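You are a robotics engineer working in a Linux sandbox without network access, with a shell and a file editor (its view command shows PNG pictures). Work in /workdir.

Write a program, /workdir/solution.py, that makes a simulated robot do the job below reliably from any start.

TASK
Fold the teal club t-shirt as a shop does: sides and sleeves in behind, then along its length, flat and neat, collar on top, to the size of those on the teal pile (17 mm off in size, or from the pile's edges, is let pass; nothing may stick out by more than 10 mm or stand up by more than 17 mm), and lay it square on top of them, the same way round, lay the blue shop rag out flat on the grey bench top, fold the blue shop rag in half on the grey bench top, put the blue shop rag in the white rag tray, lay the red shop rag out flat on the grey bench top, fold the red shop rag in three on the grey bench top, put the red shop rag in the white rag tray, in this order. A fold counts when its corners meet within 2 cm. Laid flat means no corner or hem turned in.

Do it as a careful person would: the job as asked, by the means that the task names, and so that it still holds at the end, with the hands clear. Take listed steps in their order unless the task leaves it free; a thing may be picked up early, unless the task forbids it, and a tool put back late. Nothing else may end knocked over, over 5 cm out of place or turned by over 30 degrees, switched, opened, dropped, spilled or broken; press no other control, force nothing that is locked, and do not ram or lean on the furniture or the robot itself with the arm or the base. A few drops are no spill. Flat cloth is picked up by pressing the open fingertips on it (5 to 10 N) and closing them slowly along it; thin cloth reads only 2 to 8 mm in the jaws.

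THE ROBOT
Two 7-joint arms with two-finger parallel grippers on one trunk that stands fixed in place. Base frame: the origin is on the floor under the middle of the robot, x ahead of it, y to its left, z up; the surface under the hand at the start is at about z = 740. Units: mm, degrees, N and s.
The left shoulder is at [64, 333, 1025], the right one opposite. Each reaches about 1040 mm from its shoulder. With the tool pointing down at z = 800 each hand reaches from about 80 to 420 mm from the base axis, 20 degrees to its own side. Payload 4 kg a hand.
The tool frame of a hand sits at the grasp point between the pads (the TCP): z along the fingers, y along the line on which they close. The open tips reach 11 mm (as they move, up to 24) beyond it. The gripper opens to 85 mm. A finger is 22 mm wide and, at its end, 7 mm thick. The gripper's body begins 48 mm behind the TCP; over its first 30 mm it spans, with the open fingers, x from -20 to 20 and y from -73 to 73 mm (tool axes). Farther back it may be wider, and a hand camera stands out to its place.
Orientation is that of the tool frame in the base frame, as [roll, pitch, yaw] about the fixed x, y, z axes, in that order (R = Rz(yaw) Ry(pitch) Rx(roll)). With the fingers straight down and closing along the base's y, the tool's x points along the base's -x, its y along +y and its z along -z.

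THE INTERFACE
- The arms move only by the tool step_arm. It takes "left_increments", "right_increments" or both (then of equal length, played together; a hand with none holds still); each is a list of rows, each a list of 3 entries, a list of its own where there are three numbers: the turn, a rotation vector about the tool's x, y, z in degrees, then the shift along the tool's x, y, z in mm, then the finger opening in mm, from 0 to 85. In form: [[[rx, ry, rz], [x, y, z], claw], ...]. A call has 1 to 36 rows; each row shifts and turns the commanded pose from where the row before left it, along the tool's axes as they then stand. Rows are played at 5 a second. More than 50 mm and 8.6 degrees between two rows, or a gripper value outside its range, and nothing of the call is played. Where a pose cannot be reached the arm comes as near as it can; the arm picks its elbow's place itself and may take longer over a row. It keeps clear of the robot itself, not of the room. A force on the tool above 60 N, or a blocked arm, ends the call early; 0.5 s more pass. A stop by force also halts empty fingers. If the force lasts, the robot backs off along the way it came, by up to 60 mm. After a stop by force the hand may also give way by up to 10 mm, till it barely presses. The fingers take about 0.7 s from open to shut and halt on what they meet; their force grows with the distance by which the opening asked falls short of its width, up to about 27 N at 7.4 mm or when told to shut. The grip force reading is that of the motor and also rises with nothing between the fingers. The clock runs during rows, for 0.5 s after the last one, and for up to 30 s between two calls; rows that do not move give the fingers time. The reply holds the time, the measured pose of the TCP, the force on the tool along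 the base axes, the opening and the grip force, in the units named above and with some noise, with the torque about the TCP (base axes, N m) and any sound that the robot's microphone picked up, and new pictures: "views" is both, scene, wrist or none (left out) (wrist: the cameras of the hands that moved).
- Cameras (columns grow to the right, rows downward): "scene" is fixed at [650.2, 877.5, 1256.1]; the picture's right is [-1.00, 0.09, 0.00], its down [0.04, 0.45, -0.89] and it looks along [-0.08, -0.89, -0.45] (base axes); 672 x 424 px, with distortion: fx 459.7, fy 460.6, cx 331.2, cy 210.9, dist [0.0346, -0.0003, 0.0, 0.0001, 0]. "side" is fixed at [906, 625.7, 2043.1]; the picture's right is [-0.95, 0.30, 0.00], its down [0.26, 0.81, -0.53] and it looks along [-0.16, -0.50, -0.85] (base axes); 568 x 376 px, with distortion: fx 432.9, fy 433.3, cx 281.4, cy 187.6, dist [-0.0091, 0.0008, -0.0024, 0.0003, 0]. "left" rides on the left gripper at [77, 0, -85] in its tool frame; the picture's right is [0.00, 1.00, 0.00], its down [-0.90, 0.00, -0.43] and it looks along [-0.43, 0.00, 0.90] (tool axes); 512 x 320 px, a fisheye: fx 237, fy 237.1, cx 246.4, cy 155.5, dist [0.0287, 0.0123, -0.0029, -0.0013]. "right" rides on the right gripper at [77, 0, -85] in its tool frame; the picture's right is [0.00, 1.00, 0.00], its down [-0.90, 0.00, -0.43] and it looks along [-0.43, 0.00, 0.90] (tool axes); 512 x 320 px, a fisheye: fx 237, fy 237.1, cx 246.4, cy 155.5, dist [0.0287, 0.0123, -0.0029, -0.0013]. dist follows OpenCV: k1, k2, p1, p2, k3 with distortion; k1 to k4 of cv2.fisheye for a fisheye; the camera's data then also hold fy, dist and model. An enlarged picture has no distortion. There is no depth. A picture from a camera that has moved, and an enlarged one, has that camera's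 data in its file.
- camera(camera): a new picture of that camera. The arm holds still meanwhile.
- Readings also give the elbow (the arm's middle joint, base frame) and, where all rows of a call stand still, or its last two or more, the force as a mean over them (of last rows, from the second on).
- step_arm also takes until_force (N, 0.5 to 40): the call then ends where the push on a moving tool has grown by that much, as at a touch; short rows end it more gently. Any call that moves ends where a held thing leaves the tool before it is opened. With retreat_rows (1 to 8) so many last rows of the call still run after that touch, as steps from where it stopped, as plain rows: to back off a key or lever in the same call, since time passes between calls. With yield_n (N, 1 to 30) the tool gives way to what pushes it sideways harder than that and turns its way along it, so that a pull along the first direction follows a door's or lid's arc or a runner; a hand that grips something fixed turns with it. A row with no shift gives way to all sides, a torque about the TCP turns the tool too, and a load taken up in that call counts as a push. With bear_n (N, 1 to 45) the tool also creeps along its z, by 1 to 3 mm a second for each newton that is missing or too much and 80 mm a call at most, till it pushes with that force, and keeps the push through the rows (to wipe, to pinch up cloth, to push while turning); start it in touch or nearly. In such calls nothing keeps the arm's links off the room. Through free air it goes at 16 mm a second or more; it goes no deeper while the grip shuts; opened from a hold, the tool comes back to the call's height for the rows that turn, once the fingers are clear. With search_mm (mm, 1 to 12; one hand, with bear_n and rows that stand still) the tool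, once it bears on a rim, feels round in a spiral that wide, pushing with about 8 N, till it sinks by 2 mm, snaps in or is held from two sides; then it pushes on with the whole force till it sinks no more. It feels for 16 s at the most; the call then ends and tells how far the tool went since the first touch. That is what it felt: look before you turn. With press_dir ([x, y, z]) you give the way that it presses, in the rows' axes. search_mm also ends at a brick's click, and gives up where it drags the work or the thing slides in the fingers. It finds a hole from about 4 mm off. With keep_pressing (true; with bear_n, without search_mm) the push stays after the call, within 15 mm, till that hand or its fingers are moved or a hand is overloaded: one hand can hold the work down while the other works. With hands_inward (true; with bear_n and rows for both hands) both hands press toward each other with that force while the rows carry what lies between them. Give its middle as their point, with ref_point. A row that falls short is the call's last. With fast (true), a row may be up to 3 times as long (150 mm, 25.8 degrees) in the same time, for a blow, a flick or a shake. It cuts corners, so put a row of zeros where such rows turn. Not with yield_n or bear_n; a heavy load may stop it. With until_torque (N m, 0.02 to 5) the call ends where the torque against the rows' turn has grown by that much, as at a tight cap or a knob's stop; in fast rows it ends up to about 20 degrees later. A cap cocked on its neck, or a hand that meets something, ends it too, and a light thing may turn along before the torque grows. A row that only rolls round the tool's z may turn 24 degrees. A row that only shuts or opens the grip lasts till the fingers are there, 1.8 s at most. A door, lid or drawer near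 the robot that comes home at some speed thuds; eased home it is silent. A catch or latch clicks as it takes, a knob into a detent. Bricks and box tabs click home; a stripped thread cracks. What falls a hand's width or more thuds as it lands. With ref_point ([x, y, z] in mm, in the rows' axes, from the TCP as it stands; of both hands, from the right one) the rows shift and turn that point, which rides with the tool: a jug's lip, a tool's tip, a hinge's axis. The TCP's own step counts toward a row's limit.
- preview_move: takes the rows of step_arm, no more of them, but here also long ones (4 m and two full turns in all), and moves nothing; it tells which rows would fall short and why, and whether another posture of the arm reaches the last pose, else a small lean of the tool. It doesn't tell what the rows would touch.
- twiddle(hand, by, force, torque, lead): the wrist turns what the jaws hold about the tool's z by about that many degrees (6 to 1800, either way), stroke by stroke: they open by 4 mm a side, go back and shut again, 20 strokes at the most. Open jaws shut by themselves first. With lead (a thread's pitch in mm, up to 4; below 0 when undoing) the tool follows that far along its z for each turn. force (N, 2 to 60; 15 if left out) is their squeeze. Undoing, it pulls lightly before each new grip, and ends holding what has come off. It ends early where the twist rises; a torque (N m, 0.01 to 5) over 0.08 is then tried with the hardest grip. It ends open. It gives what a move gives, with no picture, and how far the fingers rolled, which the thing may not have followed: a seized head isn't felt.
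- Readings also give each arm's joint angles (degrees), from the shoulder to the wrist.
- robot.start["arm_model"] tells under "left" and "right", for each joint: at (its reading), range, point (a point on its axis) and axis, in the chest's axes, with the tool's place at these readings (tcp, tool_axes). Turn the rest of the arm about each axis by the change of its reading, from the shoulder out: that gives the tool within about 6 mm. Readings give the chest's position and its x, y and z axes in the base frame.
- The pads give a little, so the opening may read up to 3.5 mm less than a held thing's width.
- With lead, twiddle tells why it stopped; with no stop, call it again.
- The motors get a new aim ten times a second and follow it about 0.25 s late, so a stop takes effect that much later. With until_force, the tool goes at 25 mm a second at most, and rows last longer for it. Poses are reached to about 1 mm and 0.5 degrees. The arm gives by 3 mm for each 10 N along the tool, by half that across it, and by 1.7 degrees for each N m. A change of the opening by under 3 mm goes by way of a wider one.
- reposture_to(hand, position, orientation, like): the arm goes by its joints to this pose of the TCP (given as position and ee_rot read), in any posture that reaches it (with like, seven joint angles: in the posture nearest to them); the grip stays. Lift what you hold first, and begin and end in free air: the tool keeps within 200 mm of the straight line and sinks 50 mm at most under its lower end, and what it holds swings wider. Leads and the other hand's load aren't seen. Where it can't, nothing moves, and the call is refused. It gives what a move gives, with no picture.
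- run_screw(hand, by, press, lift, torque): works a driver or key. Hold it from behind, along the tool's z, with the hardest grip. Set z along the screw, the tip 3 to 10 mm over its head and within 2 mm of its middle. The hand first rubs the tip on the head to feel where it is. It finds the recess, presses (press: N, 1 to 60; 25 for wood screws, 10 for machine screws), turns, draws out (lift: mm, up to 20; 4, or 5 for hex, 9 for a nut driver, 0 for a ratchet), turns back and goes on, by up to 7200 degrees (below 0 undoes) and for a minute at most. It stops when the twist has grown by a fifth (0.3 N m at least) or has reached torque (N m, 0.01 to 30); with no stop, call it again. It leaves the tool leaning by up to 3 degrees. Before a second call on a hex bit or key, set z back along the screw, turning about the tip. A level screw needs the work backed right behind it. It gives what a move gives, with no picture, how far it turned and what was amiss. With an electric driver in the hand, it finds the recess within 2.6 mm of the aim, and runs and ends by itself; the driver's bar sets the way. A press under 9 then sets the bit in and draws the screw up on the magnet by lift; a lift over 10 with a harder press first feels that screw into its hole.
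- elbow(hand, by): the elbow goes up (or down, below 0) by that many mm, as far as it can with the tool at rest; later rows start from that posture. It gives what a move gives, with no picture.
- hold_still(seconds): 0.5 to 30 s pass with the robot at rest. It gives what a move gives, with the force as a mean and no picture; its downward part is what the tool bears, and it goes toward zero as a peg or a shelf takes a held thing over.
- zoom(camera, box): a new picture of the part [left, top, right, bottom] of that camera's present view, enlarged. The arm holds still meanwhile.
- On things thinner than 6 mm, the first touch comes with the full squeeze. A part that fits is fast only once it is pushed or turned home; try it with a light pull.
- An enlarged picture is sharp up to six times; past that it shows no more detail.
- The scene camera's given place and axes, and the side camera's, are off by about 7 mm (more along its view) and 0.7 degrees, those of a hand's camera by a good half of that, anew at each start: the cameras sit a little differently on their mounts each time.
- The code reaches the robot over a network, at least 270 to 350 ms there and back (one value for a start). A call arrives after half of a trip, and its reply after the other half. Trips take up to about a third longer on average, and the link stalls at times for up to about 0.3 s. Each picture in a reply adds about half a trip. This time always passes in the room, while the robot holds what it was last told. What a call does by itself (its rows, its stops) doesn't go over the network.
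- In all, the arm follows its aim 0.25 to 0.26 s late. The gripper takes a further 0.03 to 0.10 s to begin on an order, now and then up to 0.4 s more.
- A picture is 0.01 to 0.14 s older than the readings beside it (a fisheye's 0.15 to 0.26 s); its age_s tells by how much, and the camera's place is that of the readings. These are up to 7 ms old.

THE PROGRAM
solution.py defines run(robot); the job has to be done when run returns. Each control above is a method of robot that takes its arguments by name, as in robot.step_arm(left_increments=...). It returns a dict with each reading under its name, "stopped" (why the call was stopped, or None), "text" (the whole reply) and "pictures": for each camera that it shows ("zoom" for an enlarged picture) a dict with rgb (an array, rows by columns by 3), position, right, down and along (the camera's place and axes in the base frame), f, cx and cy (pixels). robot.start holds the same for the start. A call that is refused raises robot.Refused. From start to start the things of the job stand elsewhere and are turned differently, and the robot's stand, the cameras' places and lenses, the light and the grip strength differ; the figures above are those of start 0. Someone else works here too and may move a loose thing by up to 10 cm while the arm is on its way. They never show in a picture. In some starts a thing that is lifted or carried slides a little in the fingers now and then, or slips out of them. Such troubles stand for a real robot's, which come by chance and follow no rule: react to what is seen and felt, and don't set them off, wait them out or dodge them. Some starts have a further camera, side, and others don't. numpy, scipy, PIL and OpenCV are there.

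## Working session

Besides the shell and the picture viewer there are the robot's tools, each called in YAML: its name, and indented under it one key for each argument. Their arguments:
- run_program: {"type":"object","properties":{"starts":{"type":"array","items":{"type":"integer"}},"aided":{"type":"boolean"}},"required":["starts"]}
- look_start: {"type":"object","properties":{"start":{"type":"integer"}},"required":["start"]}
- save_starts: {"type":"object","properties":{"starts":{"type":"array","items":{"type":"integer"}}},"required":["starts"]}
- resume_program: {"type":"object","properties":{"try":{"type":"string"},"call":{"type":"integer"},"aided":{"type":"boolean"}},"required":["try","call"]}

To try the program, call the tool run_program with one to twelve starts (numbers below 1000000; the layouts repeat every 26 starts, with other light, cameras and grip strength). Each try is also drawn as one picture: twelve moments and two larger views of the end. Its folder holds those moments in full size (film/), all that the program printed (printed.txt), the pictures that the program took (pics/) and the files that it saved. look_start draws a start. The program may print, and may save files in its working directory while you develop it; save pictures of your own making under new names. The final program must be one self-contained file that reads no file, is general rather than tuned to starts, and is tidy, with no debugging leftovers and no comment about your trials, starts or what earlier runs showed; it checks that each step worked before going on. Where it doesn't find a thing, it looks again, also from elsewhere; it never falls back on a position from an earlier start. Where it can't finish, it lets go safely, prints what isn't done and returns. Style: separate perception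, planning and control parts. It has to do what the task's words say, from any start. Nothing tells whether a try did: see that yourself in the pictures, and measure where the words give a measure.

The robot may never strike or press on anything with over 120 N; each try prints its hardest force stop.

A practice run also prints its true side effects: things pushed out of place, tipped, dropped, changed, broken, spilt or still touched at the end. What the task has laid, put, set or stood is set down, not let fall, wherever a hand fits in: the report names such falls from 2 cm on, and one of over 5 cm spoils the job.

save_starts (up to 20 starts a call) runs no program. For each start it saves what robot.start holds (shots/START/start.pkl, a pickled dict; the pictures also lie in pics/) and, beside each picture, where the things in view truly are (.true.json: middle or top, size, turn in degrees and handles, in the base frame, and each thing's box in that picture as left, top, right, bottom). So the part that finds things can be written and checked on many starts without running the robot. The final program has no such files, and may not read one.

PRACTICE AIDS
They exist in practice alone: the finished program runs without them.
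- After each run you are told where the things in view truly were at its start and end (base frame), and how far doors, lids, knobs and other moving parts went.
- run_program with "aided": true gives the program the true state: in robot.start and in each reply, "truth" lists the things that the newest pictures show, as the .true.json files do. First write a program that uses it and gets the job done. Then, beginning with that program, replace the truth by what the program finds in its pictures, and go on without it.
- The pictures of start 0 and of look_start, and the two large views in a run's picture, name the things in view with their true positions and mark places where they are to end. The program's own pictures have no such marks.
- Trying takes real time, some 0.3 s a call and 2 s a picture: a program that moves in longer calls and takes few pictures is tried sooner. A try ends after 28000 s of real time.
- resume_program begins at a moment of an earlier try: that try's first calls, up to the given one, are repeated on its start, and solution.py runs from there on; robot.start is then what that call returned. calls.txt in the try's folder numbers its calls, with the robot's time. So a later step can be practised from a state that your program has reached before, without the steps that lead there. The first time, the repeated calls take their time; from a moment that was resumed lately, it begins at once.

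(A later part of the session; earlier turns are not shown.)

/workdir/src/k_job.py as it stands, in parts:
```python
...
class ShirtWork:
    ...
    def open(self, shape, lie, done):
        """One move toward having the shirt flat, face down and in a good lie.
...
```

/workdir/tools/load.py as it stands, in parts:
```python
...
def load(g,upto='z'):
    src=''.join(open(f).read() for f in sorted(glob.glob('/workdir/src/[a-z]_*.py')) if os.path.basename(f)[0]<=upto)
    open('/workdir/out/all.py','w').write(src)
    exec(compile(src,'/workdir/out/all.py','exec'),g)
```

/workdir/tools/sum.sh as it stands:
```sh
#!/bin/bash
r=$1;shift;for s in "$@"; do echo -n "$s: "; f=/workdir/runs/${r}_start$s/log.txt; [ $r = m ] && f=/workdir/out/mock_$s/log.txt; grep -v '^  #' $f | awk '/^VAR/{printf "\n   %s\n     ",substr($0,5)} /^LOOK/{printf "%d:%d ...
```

```bash
cd /workdir && tools/sum.sh 023 0 1 2 3 5 7 8 9 11 14 15 19; cat tools/rows.py tools/crop.py tools/t_w.py
```

```text
0: 1:22 draw 2:21 
   side0 hem0 pile0 pat1 clear0 dw38
     3:30 draw 4:83 shoulders 5:136 hem 6:141 shoulders 7:147 fold 8:113 fold 9:76 pat 10:77 fold 11:40 put 12:41 pat 13:42 off 
   side2 hem1 pile1 pat0 clear0 dw38
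     14:55 draw 15:55 ends 16:60 third 17:104 shoulders 18:98 third 19:100 third 20:105 draw 21:68 ends 22:85 shoulders 23:140 hem 24:133 shoulders 25:140 fold 26:111 fold 27:74 fold 28:39 put 29:41 pat 30:41 
1: 1:26 draw 2:26 
   side1 hem1 pile0 pat1 clear1 dw36
     3:30 draw 4:55 ends 5:101 shoulders + 6:130 third 7:144 shoulders 8:147 fold 9:108 fold 10:76 pat 11:77 fold 12:40 put 13:43 pat 14:43 
2: 1:22 draw 2:27 
   side2 hem2 pile0 pat1 clear0 dw38
     3:30 draw 4:74 ends 5:116 hem 6:145 fold 7:111 fold 8:75 pat 9:75 fold 10:38 put 11:41 pat 12:42 off 
   side0 hem0 pile1 pat0 clear0 dw38
     13:39 draw 14:66 ends 15:106 shoulders 16:139 shoulders 17:143 fold 18:107 fold 19:78 fold ![an arm fell short] 
3: 1:20 draw 2:22 
   side3 hem0 pile1 pat1 clear1 dw38
     3:30 draw 4:55 ends 5:111 hem 6:141 shoulders 7:143 hem 8:142 shoulders 9:145 fold 10:112 fold 11:76 pat 12:76 fold 13:40 put 14:42 pat 15:42 
5: 1:22 draw 2:27 
   side0 hem1 pile1 pat0 clear0 dw36
     3:30 draw 4:89 shoulders 5:142 fold 6:108 fold 7:77 fold + 8:40 put 9:43 pat 10:43 off 
   side2 hem2 pile2 pat1 clear0 dw36
     11:42 draw 12:59 ends 13:104 shoulders 14:141 hem 15:139 shoulders 16:146 fold 17:112 fold 18:76 pat 19:76 fold 20:39 put 21:43 pat 22:44 
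7: 1:22 draw 2:25 
   side1 hem2 pile1 pat0 clear1 dw38
     3:30 draw 4:68 ends 5:104 shoulders 6:142 fold 7:111 fold 8:73 fold 9:38 put 10:42 pat 11:42 off 
   side3 hem0 pile2 pat1 clear1 dw38
     12:58 draw 13:63 ends 14:49 draw 15:55 ends 16:65 third 17:100 third 18:102 draw 19:69 ends 20:89 hem 21:110 shoulders 22:80 third 23:99 third 24:99 draw 25:68 draw ![the t-shirt does not come to lie flat] 
8: 1:22 draw 2:28 
   side2 hem0 pile2 pat0 clear0 dw38
     3:30 draw 4:69 ends 5:108 hem 6:141 shoulders 7:145 fold 8:110 fold 9:76 fold 10:40 put 11:46 pat 12:46 off 
   side0 hem1 pile3 pat1 clear0 dw38
     13:49 draw 14:58 ends 15:91 shoulders 16:142 fold 17:102 fold 18:76 pat 19:76 fold 20:43 put 21:46 pat 22:46 
9: 1:22 draw 2:32 
   side3 hem1 pile2 pat0 clear1 dw36
     3:30 draw 4:54 ends 5:97 shoulders 6:127 hem 7:139 shoulders 8:146 fold 9:109 fold 10:77 fold 11:42 put 12:46 pat 13:46 off 
   side1 hem2 pile3 pat1 clear1 dw36
     14:40 draw 15:60 ends 16:96 shoulders 17:137 shoulders 18:142 fold 19:109 fold 20:76 pat 21:76 fold 22:40 put ![an arm fell short] 
11: 1:22 draw 2:22 
   side0 hem2 pile2 pat1 clear0 dw38
     3:30 draw 4:76 ends 5:116 hem 6:141 shoulders 7:140 hem 8:140 shoulders 9:142 hem 10:139 shoulders 11:142 fold 12:98 fold 13:79 pat 14:79 fold ![an arm fell short] 
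14: 1:21 draw 2:25 
   side1 hem0 pile3 pat1 clear1 dw38
     3:30 draw 4:52 ends 5:103 hem 6:131 shoulders 7:124 third + 8:134 shoulders 9:144 third 10:141 shoulders 11:146 third 12:140 shoulders 13:148 third 14:138 hem + 15:138 hem 16:142 shoulders ![the t-shirt does not come to lie flat] 
15: 1:21 draw 2:23 
   side2 hem1 pile3 pat1 clear0 dw36
     3:30 draw 4:62 ends 5:117 hem 6:136 shoulders 7:147 fold 8:110 fold 9:78 pat 10:78 fold 11:42 put 12:43 pat 13:43 off 
   side0 hem2 pile0 pat0 clear0 dw36
     14:46 draw 15:62 ends 16:95 third 17:107 hem 18:139 shoulders 19:126 hem 20:141 shoulders 21:147 fold 22:105 fold 23:76 fold 24:42 put 25:46 pat 26:46 
19: 1:22 draw 2:25 
   side3 hem2 pile3 pat1 clear1 dw38
     3:30 draw 4:61 ends 5:95 shoulders 6:143 shoulders 7:143 ![the hands cannot fold the first side] 
   side1 hem0 pile0 pat0 clear1 dw38
     8:142 fold 9:104 fold 10:77 fold 11:41 put 12:42 pat 13:43 off 
   side0 hem1 pile1 pat1 clear1 dw38
     14:34 draw 15:59 ends 16:54 draw 17:73 ends 18:103 shoulders 19:140 shoulders 20:143 hem 21:142 shoulders 22:144 shoulders 23:143 hem ![the fingers are empty] 24:29 draw ![the fingers are empty] 25:30 draw 26:59 ends 27:101 third ![the t-shirt does not come to lie flat] 
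import sys,pickle,cv2,glob,numpy as np
# rows.py run scale first[:last] starts...
run,sc=sys.argv[1],float(sys.argv[2]);a,*b=sys.argv[3].split(':');R=[]
for s in sys.argv[4:]:
    ims=[]
    for f in sorted(glob.glob(f'runs/{run}_start{s}/s*.pkl'))[slice(int(a)-(int(a)>0),int(b[0]) if b else None)]:
        d=pickle.load(open(f,'rb'));im=cv2.imdecode(d['colours'],1)
        im=cv2.resize(im[55:-55,55:-55],None,fx=sc,fy=sc,interpolation=cv2.INTER_AREA if sc<1 else cv2.INTER_CUBIC);im=np.clip(im*1.25,0,255).astype(np.uint8)
        t=d['truth'];cv2.putText(im,s+':'+f.split('/s')[-1][:-4]+(' h%d'%(t['top_z']-740) if t else ''),(2,12),0,0.45,(0,255,255),1);ims.append(im)
    if ims: H=max(i.shape[0] for i in ims);R.append(np.hstack([np.pad(i,((0,H-i.shape[0]),(0,2),(0,0))) for i in ims]))
W=max(r.shape[1] for r in R)
cv2.imwrite('out/c.png',np.vstack([np.pad(r,((0,2),(0,W-r.shape[1]),(0,0))) for r in R]))
import sys,pickle,cv2,numpy as np
# crop.py scale run:start:n ...
sc=float(sys.argv[1]);ims=[]
for a in sys.argv[2:]:
    r,s,n=a.split(':');d=pickle.load(open(f'runs/{r}_start{s}/s{int(n):02d}.pkl','rb'));im=cv2.imdecode(d['colours'],1)
    im=cv2.resize(im[45:-45,45:-45],None,fx=sc,fy=sc,interpolation=cv2.INTER_AREA if sc<1 else cv2.INTER_CUBIC);im=np.clip(im*1.25,0,255).astype(np.uint8)
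    t=d['truth'];cv2.putText(im,a+(' top %d'%(t['top_z']-740) if t else ''),(4,14),0,0.5,(0,255,255),1);ims.append(im)
rows=[[]]
for i in ims:
    if sum(k.shape[1] for k in rows[-1])+i.shape[1]>2000: rows.append([])
    rows[-1].append(i)
R=[]
for r in rows:
    H=max(i.shape[0] for i in r);R.append(np.hstack([np.pad(i,((0,H-i.shape[0]),(0,2),(0,0))) for i in r]))
W=max(r.shape[1] for r in R)
cv2.imwrite('out/c.png',np.vstack([np.pad(r,((0,2),(0,W-r.shape[1]),(0,0))) for r in R]))
import sys,glob;sys.path.insert(0,'tools');from load import load;load(globals());from shape import stored
np.set_printoptions(precision=0,suppress=True,linewidth=170)
for a in sys.argv[1:]:
    r,s,n=a.split(':');sh,d=stored(globals(),f'runs/{r}_start{s}/s{int(n):02d}.pkl');t=d['truth']
    b=sh.box(np.array(t['neck'][:2])-sh.centre);o=left_of(b.axis);xs=np.linspace(b.size[0]/2-35,-b.size[0]/2+10,9)
    L=np.array([[(sh.edge(b.at(x,g*b.size[1]/2),g*o,50)-b.centre)@o*g for x in xs] for g in(1,-1)])
    print(a,'len %.0f'%b.reaching(sh.rim).size[0],'w',L.sum(0),'top',t['top_z']-740,'neck off %.0f'%b.local(t['neck'][:2])[1])
```

```bash
cd /workdir && cat > tools/seq.py <<'E'
import sys,pickle,cv2,numpy as np
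# seq.py scale run:start:a-b[,c] ...  one row each
sc=float(sys.argv[1]);R=[]
for a in sys.argv[2:]:
    ims=[]
    for part in a.split('+'):
        r,s,ns=part.split(':');N=[]
        for p in ns.split(','):
            q=[int(v) for v in p.split('-')];N+=range(q[0],q[-1]+1)
        for n in N:
            d=pickle.load(open(f'runs/{r}_start{s}/s{n:02d}.pkl','rb'));im=cv2.imdecode(d['colours'],1)
            m=np.unpackbits(d['mask'])[:np.prod(d['shape'])].reshape(d['shape']);ys,xs=np.nonzero(m)
            im=im[max(ys.min()-12,0):ys.max()+12,max(xs.min()-12,0):xs.max()+12]
            im=cv2.resize(im,None,fx=sc,fy=sc,interpolation=cv2.INTER_AREA if sc<1 else cv2.INTER_CUBIC);im=np.clip(im*1.3,0,255).astype(np.uint8)
            t=d['truth'];cv2.putText(im,'%s:%d'%(s,n)+(' h%d'%(t['top_z']-740) if t else ''),(2,12),0,0.45,(0,255,255),1);ims.append(im)
    H=max(i.shape[0] for i in ims);R.append(np.hstack([np.pad(i,((0,H-i.shape[0]),(0,2),(0,0))) for i in ims]))
W=max(r.shape[1] for r in R)
im=np.vstack([np.pad(r,((0,2),(0,W-r.shape[1]),(0,0))) for r in R]);cv2.imwrite('out/c.png',im);print(im.shape)
E
python3 tools/seq.py 0.8 023:0:7-9,11-13 023:0:25-30 023:1:8-10,12-14 023:2:6-8,10-12 
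```

```text
(1605, 1801, 3)
```

View /workdir/out/c.png

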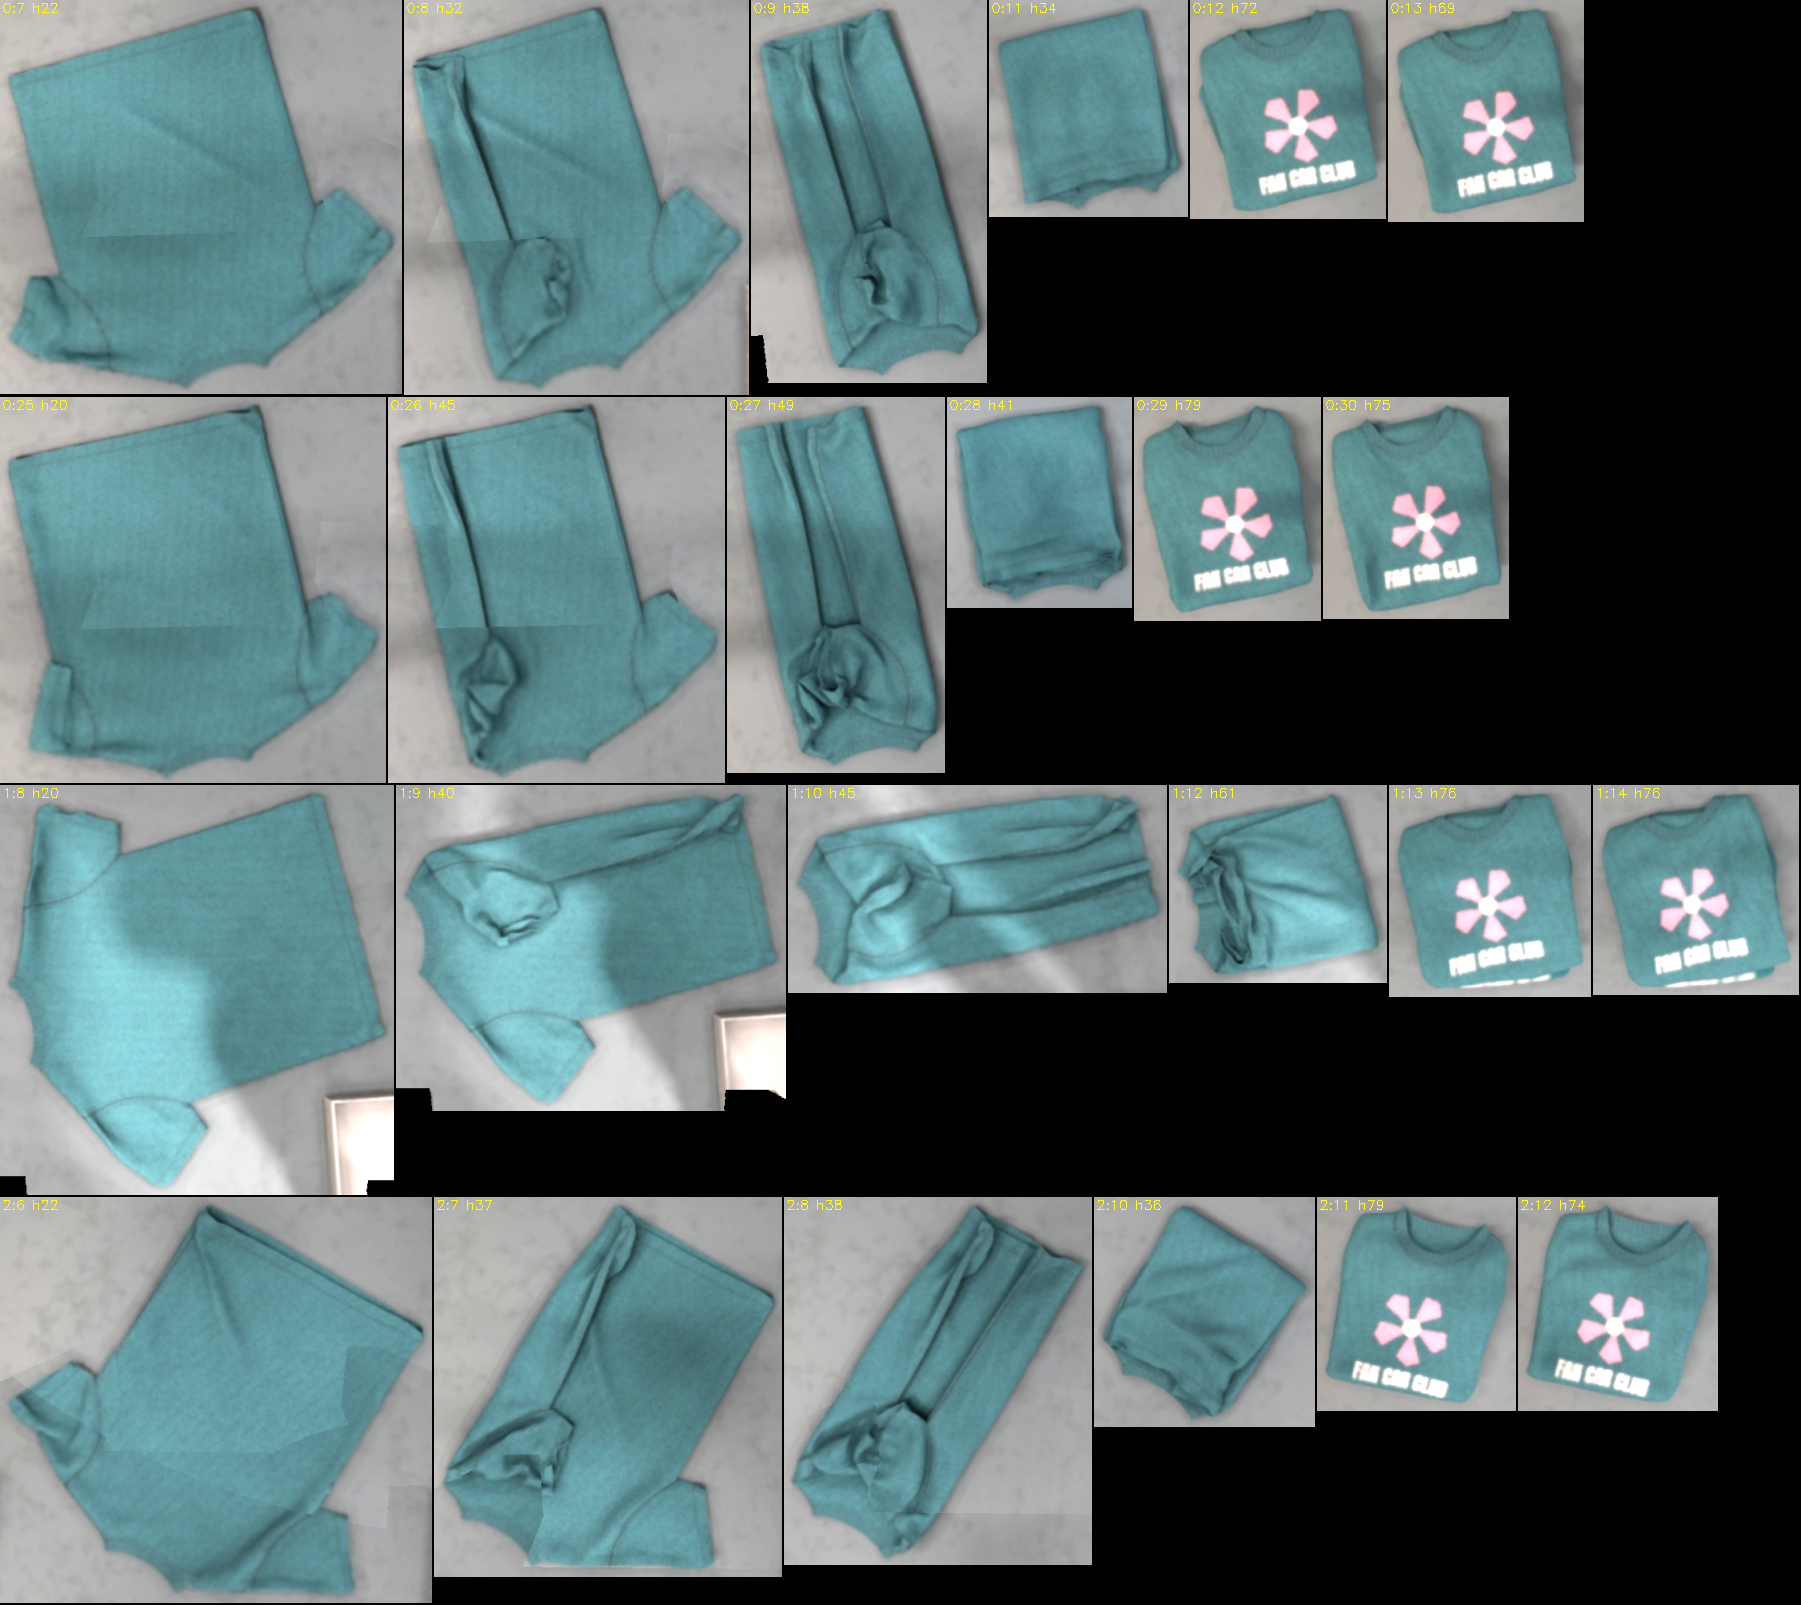

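```bash
cd /workdir && python3 tools/seq.py 0.7 023:2:17-19+023:3:9-11,13-15 023:5:5-10 023:5:16-18,20-22+023:11:11-14 023:7:6-11 023:8:7-12 023:8:16-18,20-22
```

```text
(2170, 2605, 3)
```

View /workdir/out/c.png

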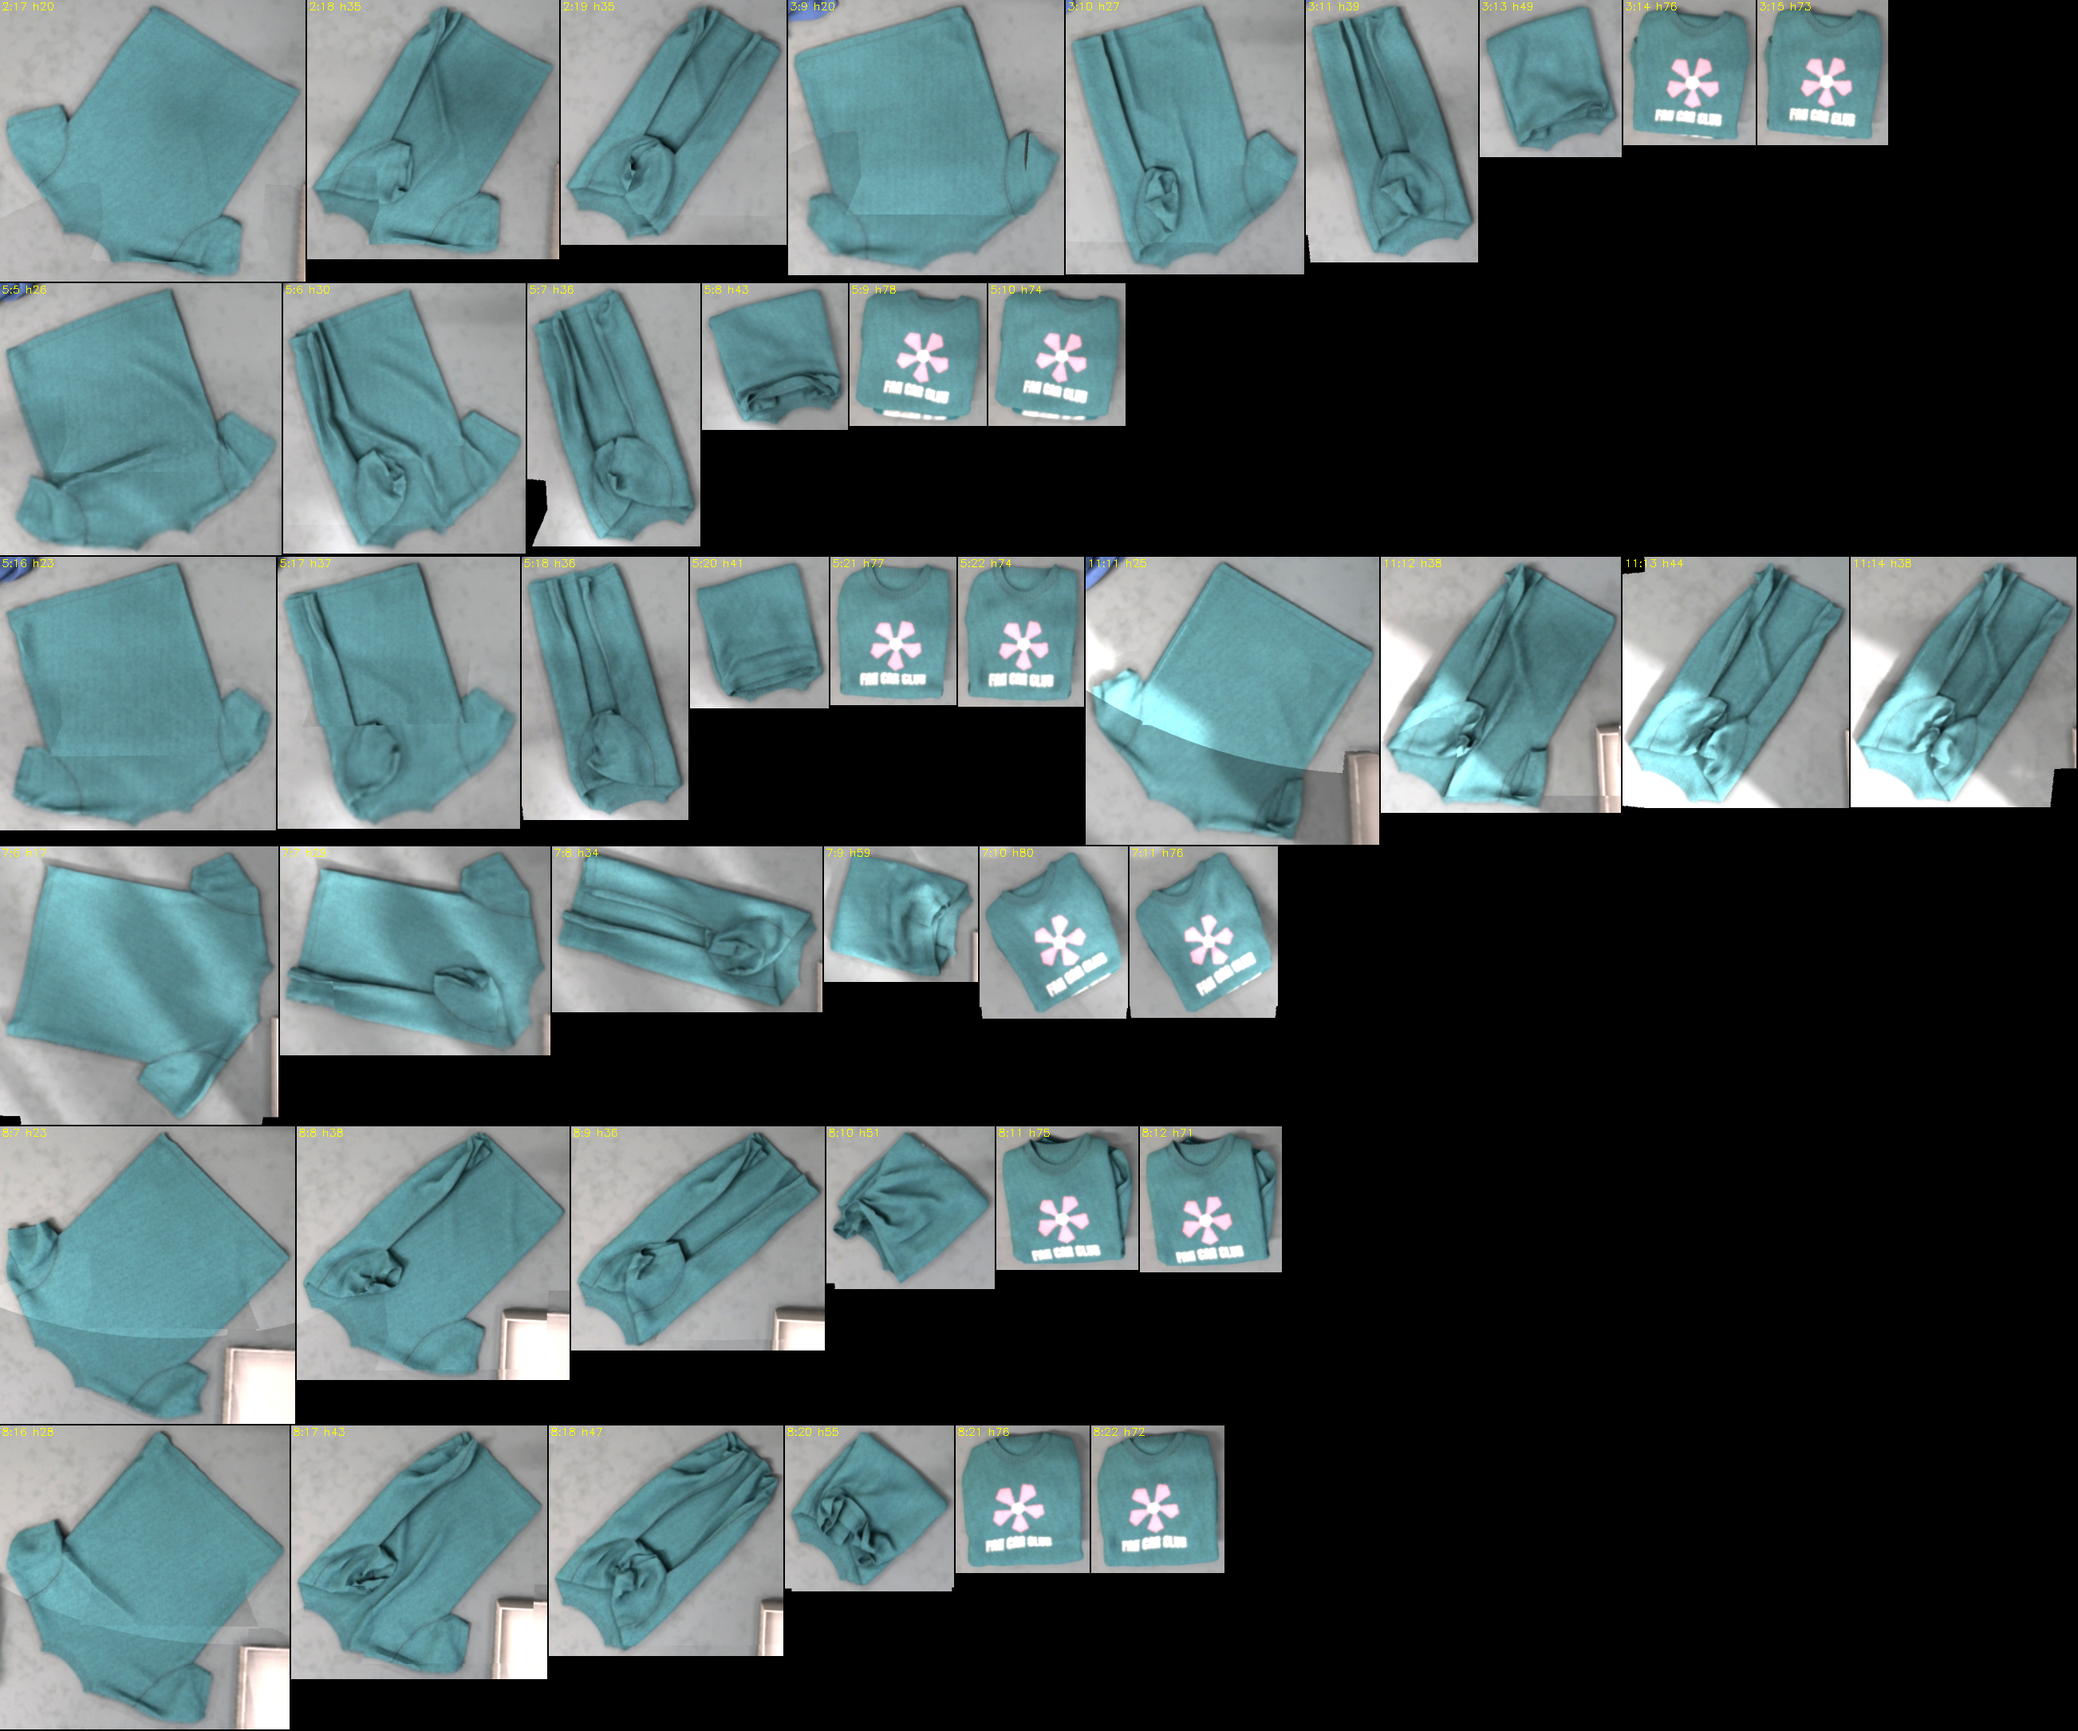

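```bash
cd /workdir && python3 tools/seq.py 0.7 023:9:8-13 023:9:18-22 023:15:7-9,11-13 023:15:21-26 023:19:8-13; for s in 2 9 11; do echo == $s; grep -B9 -m1 "TROUBLE an arm" runs/023_start$s/log.txt | cut -c1-330; done
```

```text
(1816, 1587, 3)
== 2
LOOK 19 teal t 634.6 area 78095 views 4 [[714.0, 37.0, 757.0], [661.0, -70.0, 759.0], [433.0, 159.0, 775.0], [400.0, 127.0, 762.0]] [338.0, 199.0, 742.0] open 0.53 top 775.0
BOX [504.7  86.5] 146.7 [432.3 189.2]
PLAN fold the hem up #182 r [655. -91.] [57.  0.  0.] -> [339. 117.] [ 57.  25. -16.] l [717.  26.] [237.  -0.   0.] -> [422. 220.] [237.  16. -14.]
  #183 reposture_to 0  t 640.3 l [706  33 890] F[0.1 0.3 0.7] w85.4 q[25 61  2]
  #184 reposture_to 0  t 647.5 r [645 -85 889] F[-0.3 -0.1  0.7] w85.2 q[24 52  3]
  #185 step_arm 4  t 649.9 l [709  31 772] F[-0.1 -0.1  0.1] w40.0 q[25 74  2] r [646 -81 770] F[ 0.1  0.1 -0.1] w39.7 q[24 60  2]
  #186 step_arm 11 {'bear_n': 7} t 658.1 l [710  31 769] F[-0.4  2.4  7.5] w6.9 q[25 74  2] r [648 -80 768] F[-0.9  1.6  5.5] w3.4 q[23 60  2]
PINCHED 3.4 6.9
  #187 step_arm 23  t 666.8 l [425 220 808] F[ 1.6  0.6 -0.1] w2.4 q[-15  32 -28] r [344 112 827] F[ 0.8  0.  -0.4] w3.1 q[106  98 118] right hand out of reach, approached as far as the arm can: row 21 (row 21: the arm would meet the robot's body; short by 19.0 mm and 0.0 degrees)
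TROUBLE an arm fell short
== 9
  #213 zoom left  t 
PLAN put the t-shirt on the pile #213 l [590. 109.] [241.  -4.   2.] -> [312. 541.] [275.  36. -13.] r [532.  -1.] [241.  11.  28.] -> [324. 418.] [275.  33.  19.]
  #214 reposture_to 0  t 721.7 l [582 114 889] F[ 0.  -0.5 -1.4] w85.2 q[23 45  1]
  #215 reposture_to 0  t 726.0 r [519  -6 890] F[-0.3  0.2  0.4] w84.9 q[  2  36 -33]
  #216 step_arm 4  t 727.6 l [582 113 773] F[ 1.1 -0.5  1.4] w46.5 q[24 54  2] r [520  -4 775] F[ 0.3 -0.6  0.3] w46.0 q[  4  50 -30]
  #217 step_arm 11 {'bear_n': 7} t 730.7 l [563 123 772] F[ 2.6 -0.1  6.6] w7.4 q[24 51  2] r [505   8 773] F[2.5 1.5 8.5] w6.4 q[  6  50 -29]
PINCHED 7.4 6.4
  #218 step_arm 36  t 738.7 l [ 504  564 1029] F[ 0.  -1.5 -0.5] w7.1 q[-43  19   3] r [ 513  424 1022] F[0.1 0.4 0.3] w5.8 q[65 57  3]
  #219 step_arm 22  t 743.6 l [314 549 840] F[ 1.6 -2.  -0.9] w6.7 q[-78  31  -3] r [328 412 846] F[ 0.2  2.  -0.4] w5.8 q[86 62 15] right hand out of reach, approached as far as the arm can: row 20 (row 20: the arm would meet the other arm; short by 9.0 mm and 0.0 degrees)
TROUBLE an arm fell short
== 11
  #144 zoom right  t 
LOOK 14 teal t 453.3 area 79745 views 2 [[712.0, 2.0, 769.0], [642.0, -109.0, 762.0], [376.0, 119.0, 754.0], [416.0, 107.0, 762.0]] [334.0, 181.0, 742.0] open 0.54 top 778.0
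PLAN fold the hem up #144 r [ 648. -116.] [56.  0.  0.] -> [341.  89.] [ 56.  25. -17.] l [719.  -5.] [261.  -2. -15.] -> [417. 197.] [261.  16. -14.]
  #145 reposture_to 0  t 461.2 r [ 639 -110  890] F[ 0.5  0.7 -0.3] w85.3 q[22 50  3]
  #146 reposture_to 0  t 468.1 l [709   8 890] F[-0.2 -0.2  0.1] w85.3 q[18 63 -6]
  #147 step_arm 4  t 469.9 l [711   6 772] F[ 0.2 -0.5  1.5] w44.8 q[19 73 -5] r [ 638 -108  772] F[ 0.6  0.4 -1.2] w44.3 q[22 57  2]
  #148 step_arm 11 {'bear_n': 7} t 473.0 l [694  16 771] F[ 0.4 -1.7  7.8] w1.9 q[18 68 -6] r [622 -97 768] F[0.5 0.2 6.7] w3.4 q[23 56  2]
PINCHED 3.4 1.9
  #149 step_arm 23  t 481.2 l [424 196 834] F[-0.4 -0.5 -1.4] w1.6 q[-10  26 -28] r [349  80 839] F[ 0.  -0.1  0.7] w3.4 q[108  90 109] right hand out of reach, approached as far as the arm can: row 20 (row 20: the arm would meet the robot's body; short by 10.0 mm and 2.0 degrees)
TROUBLE an arm fell short
```

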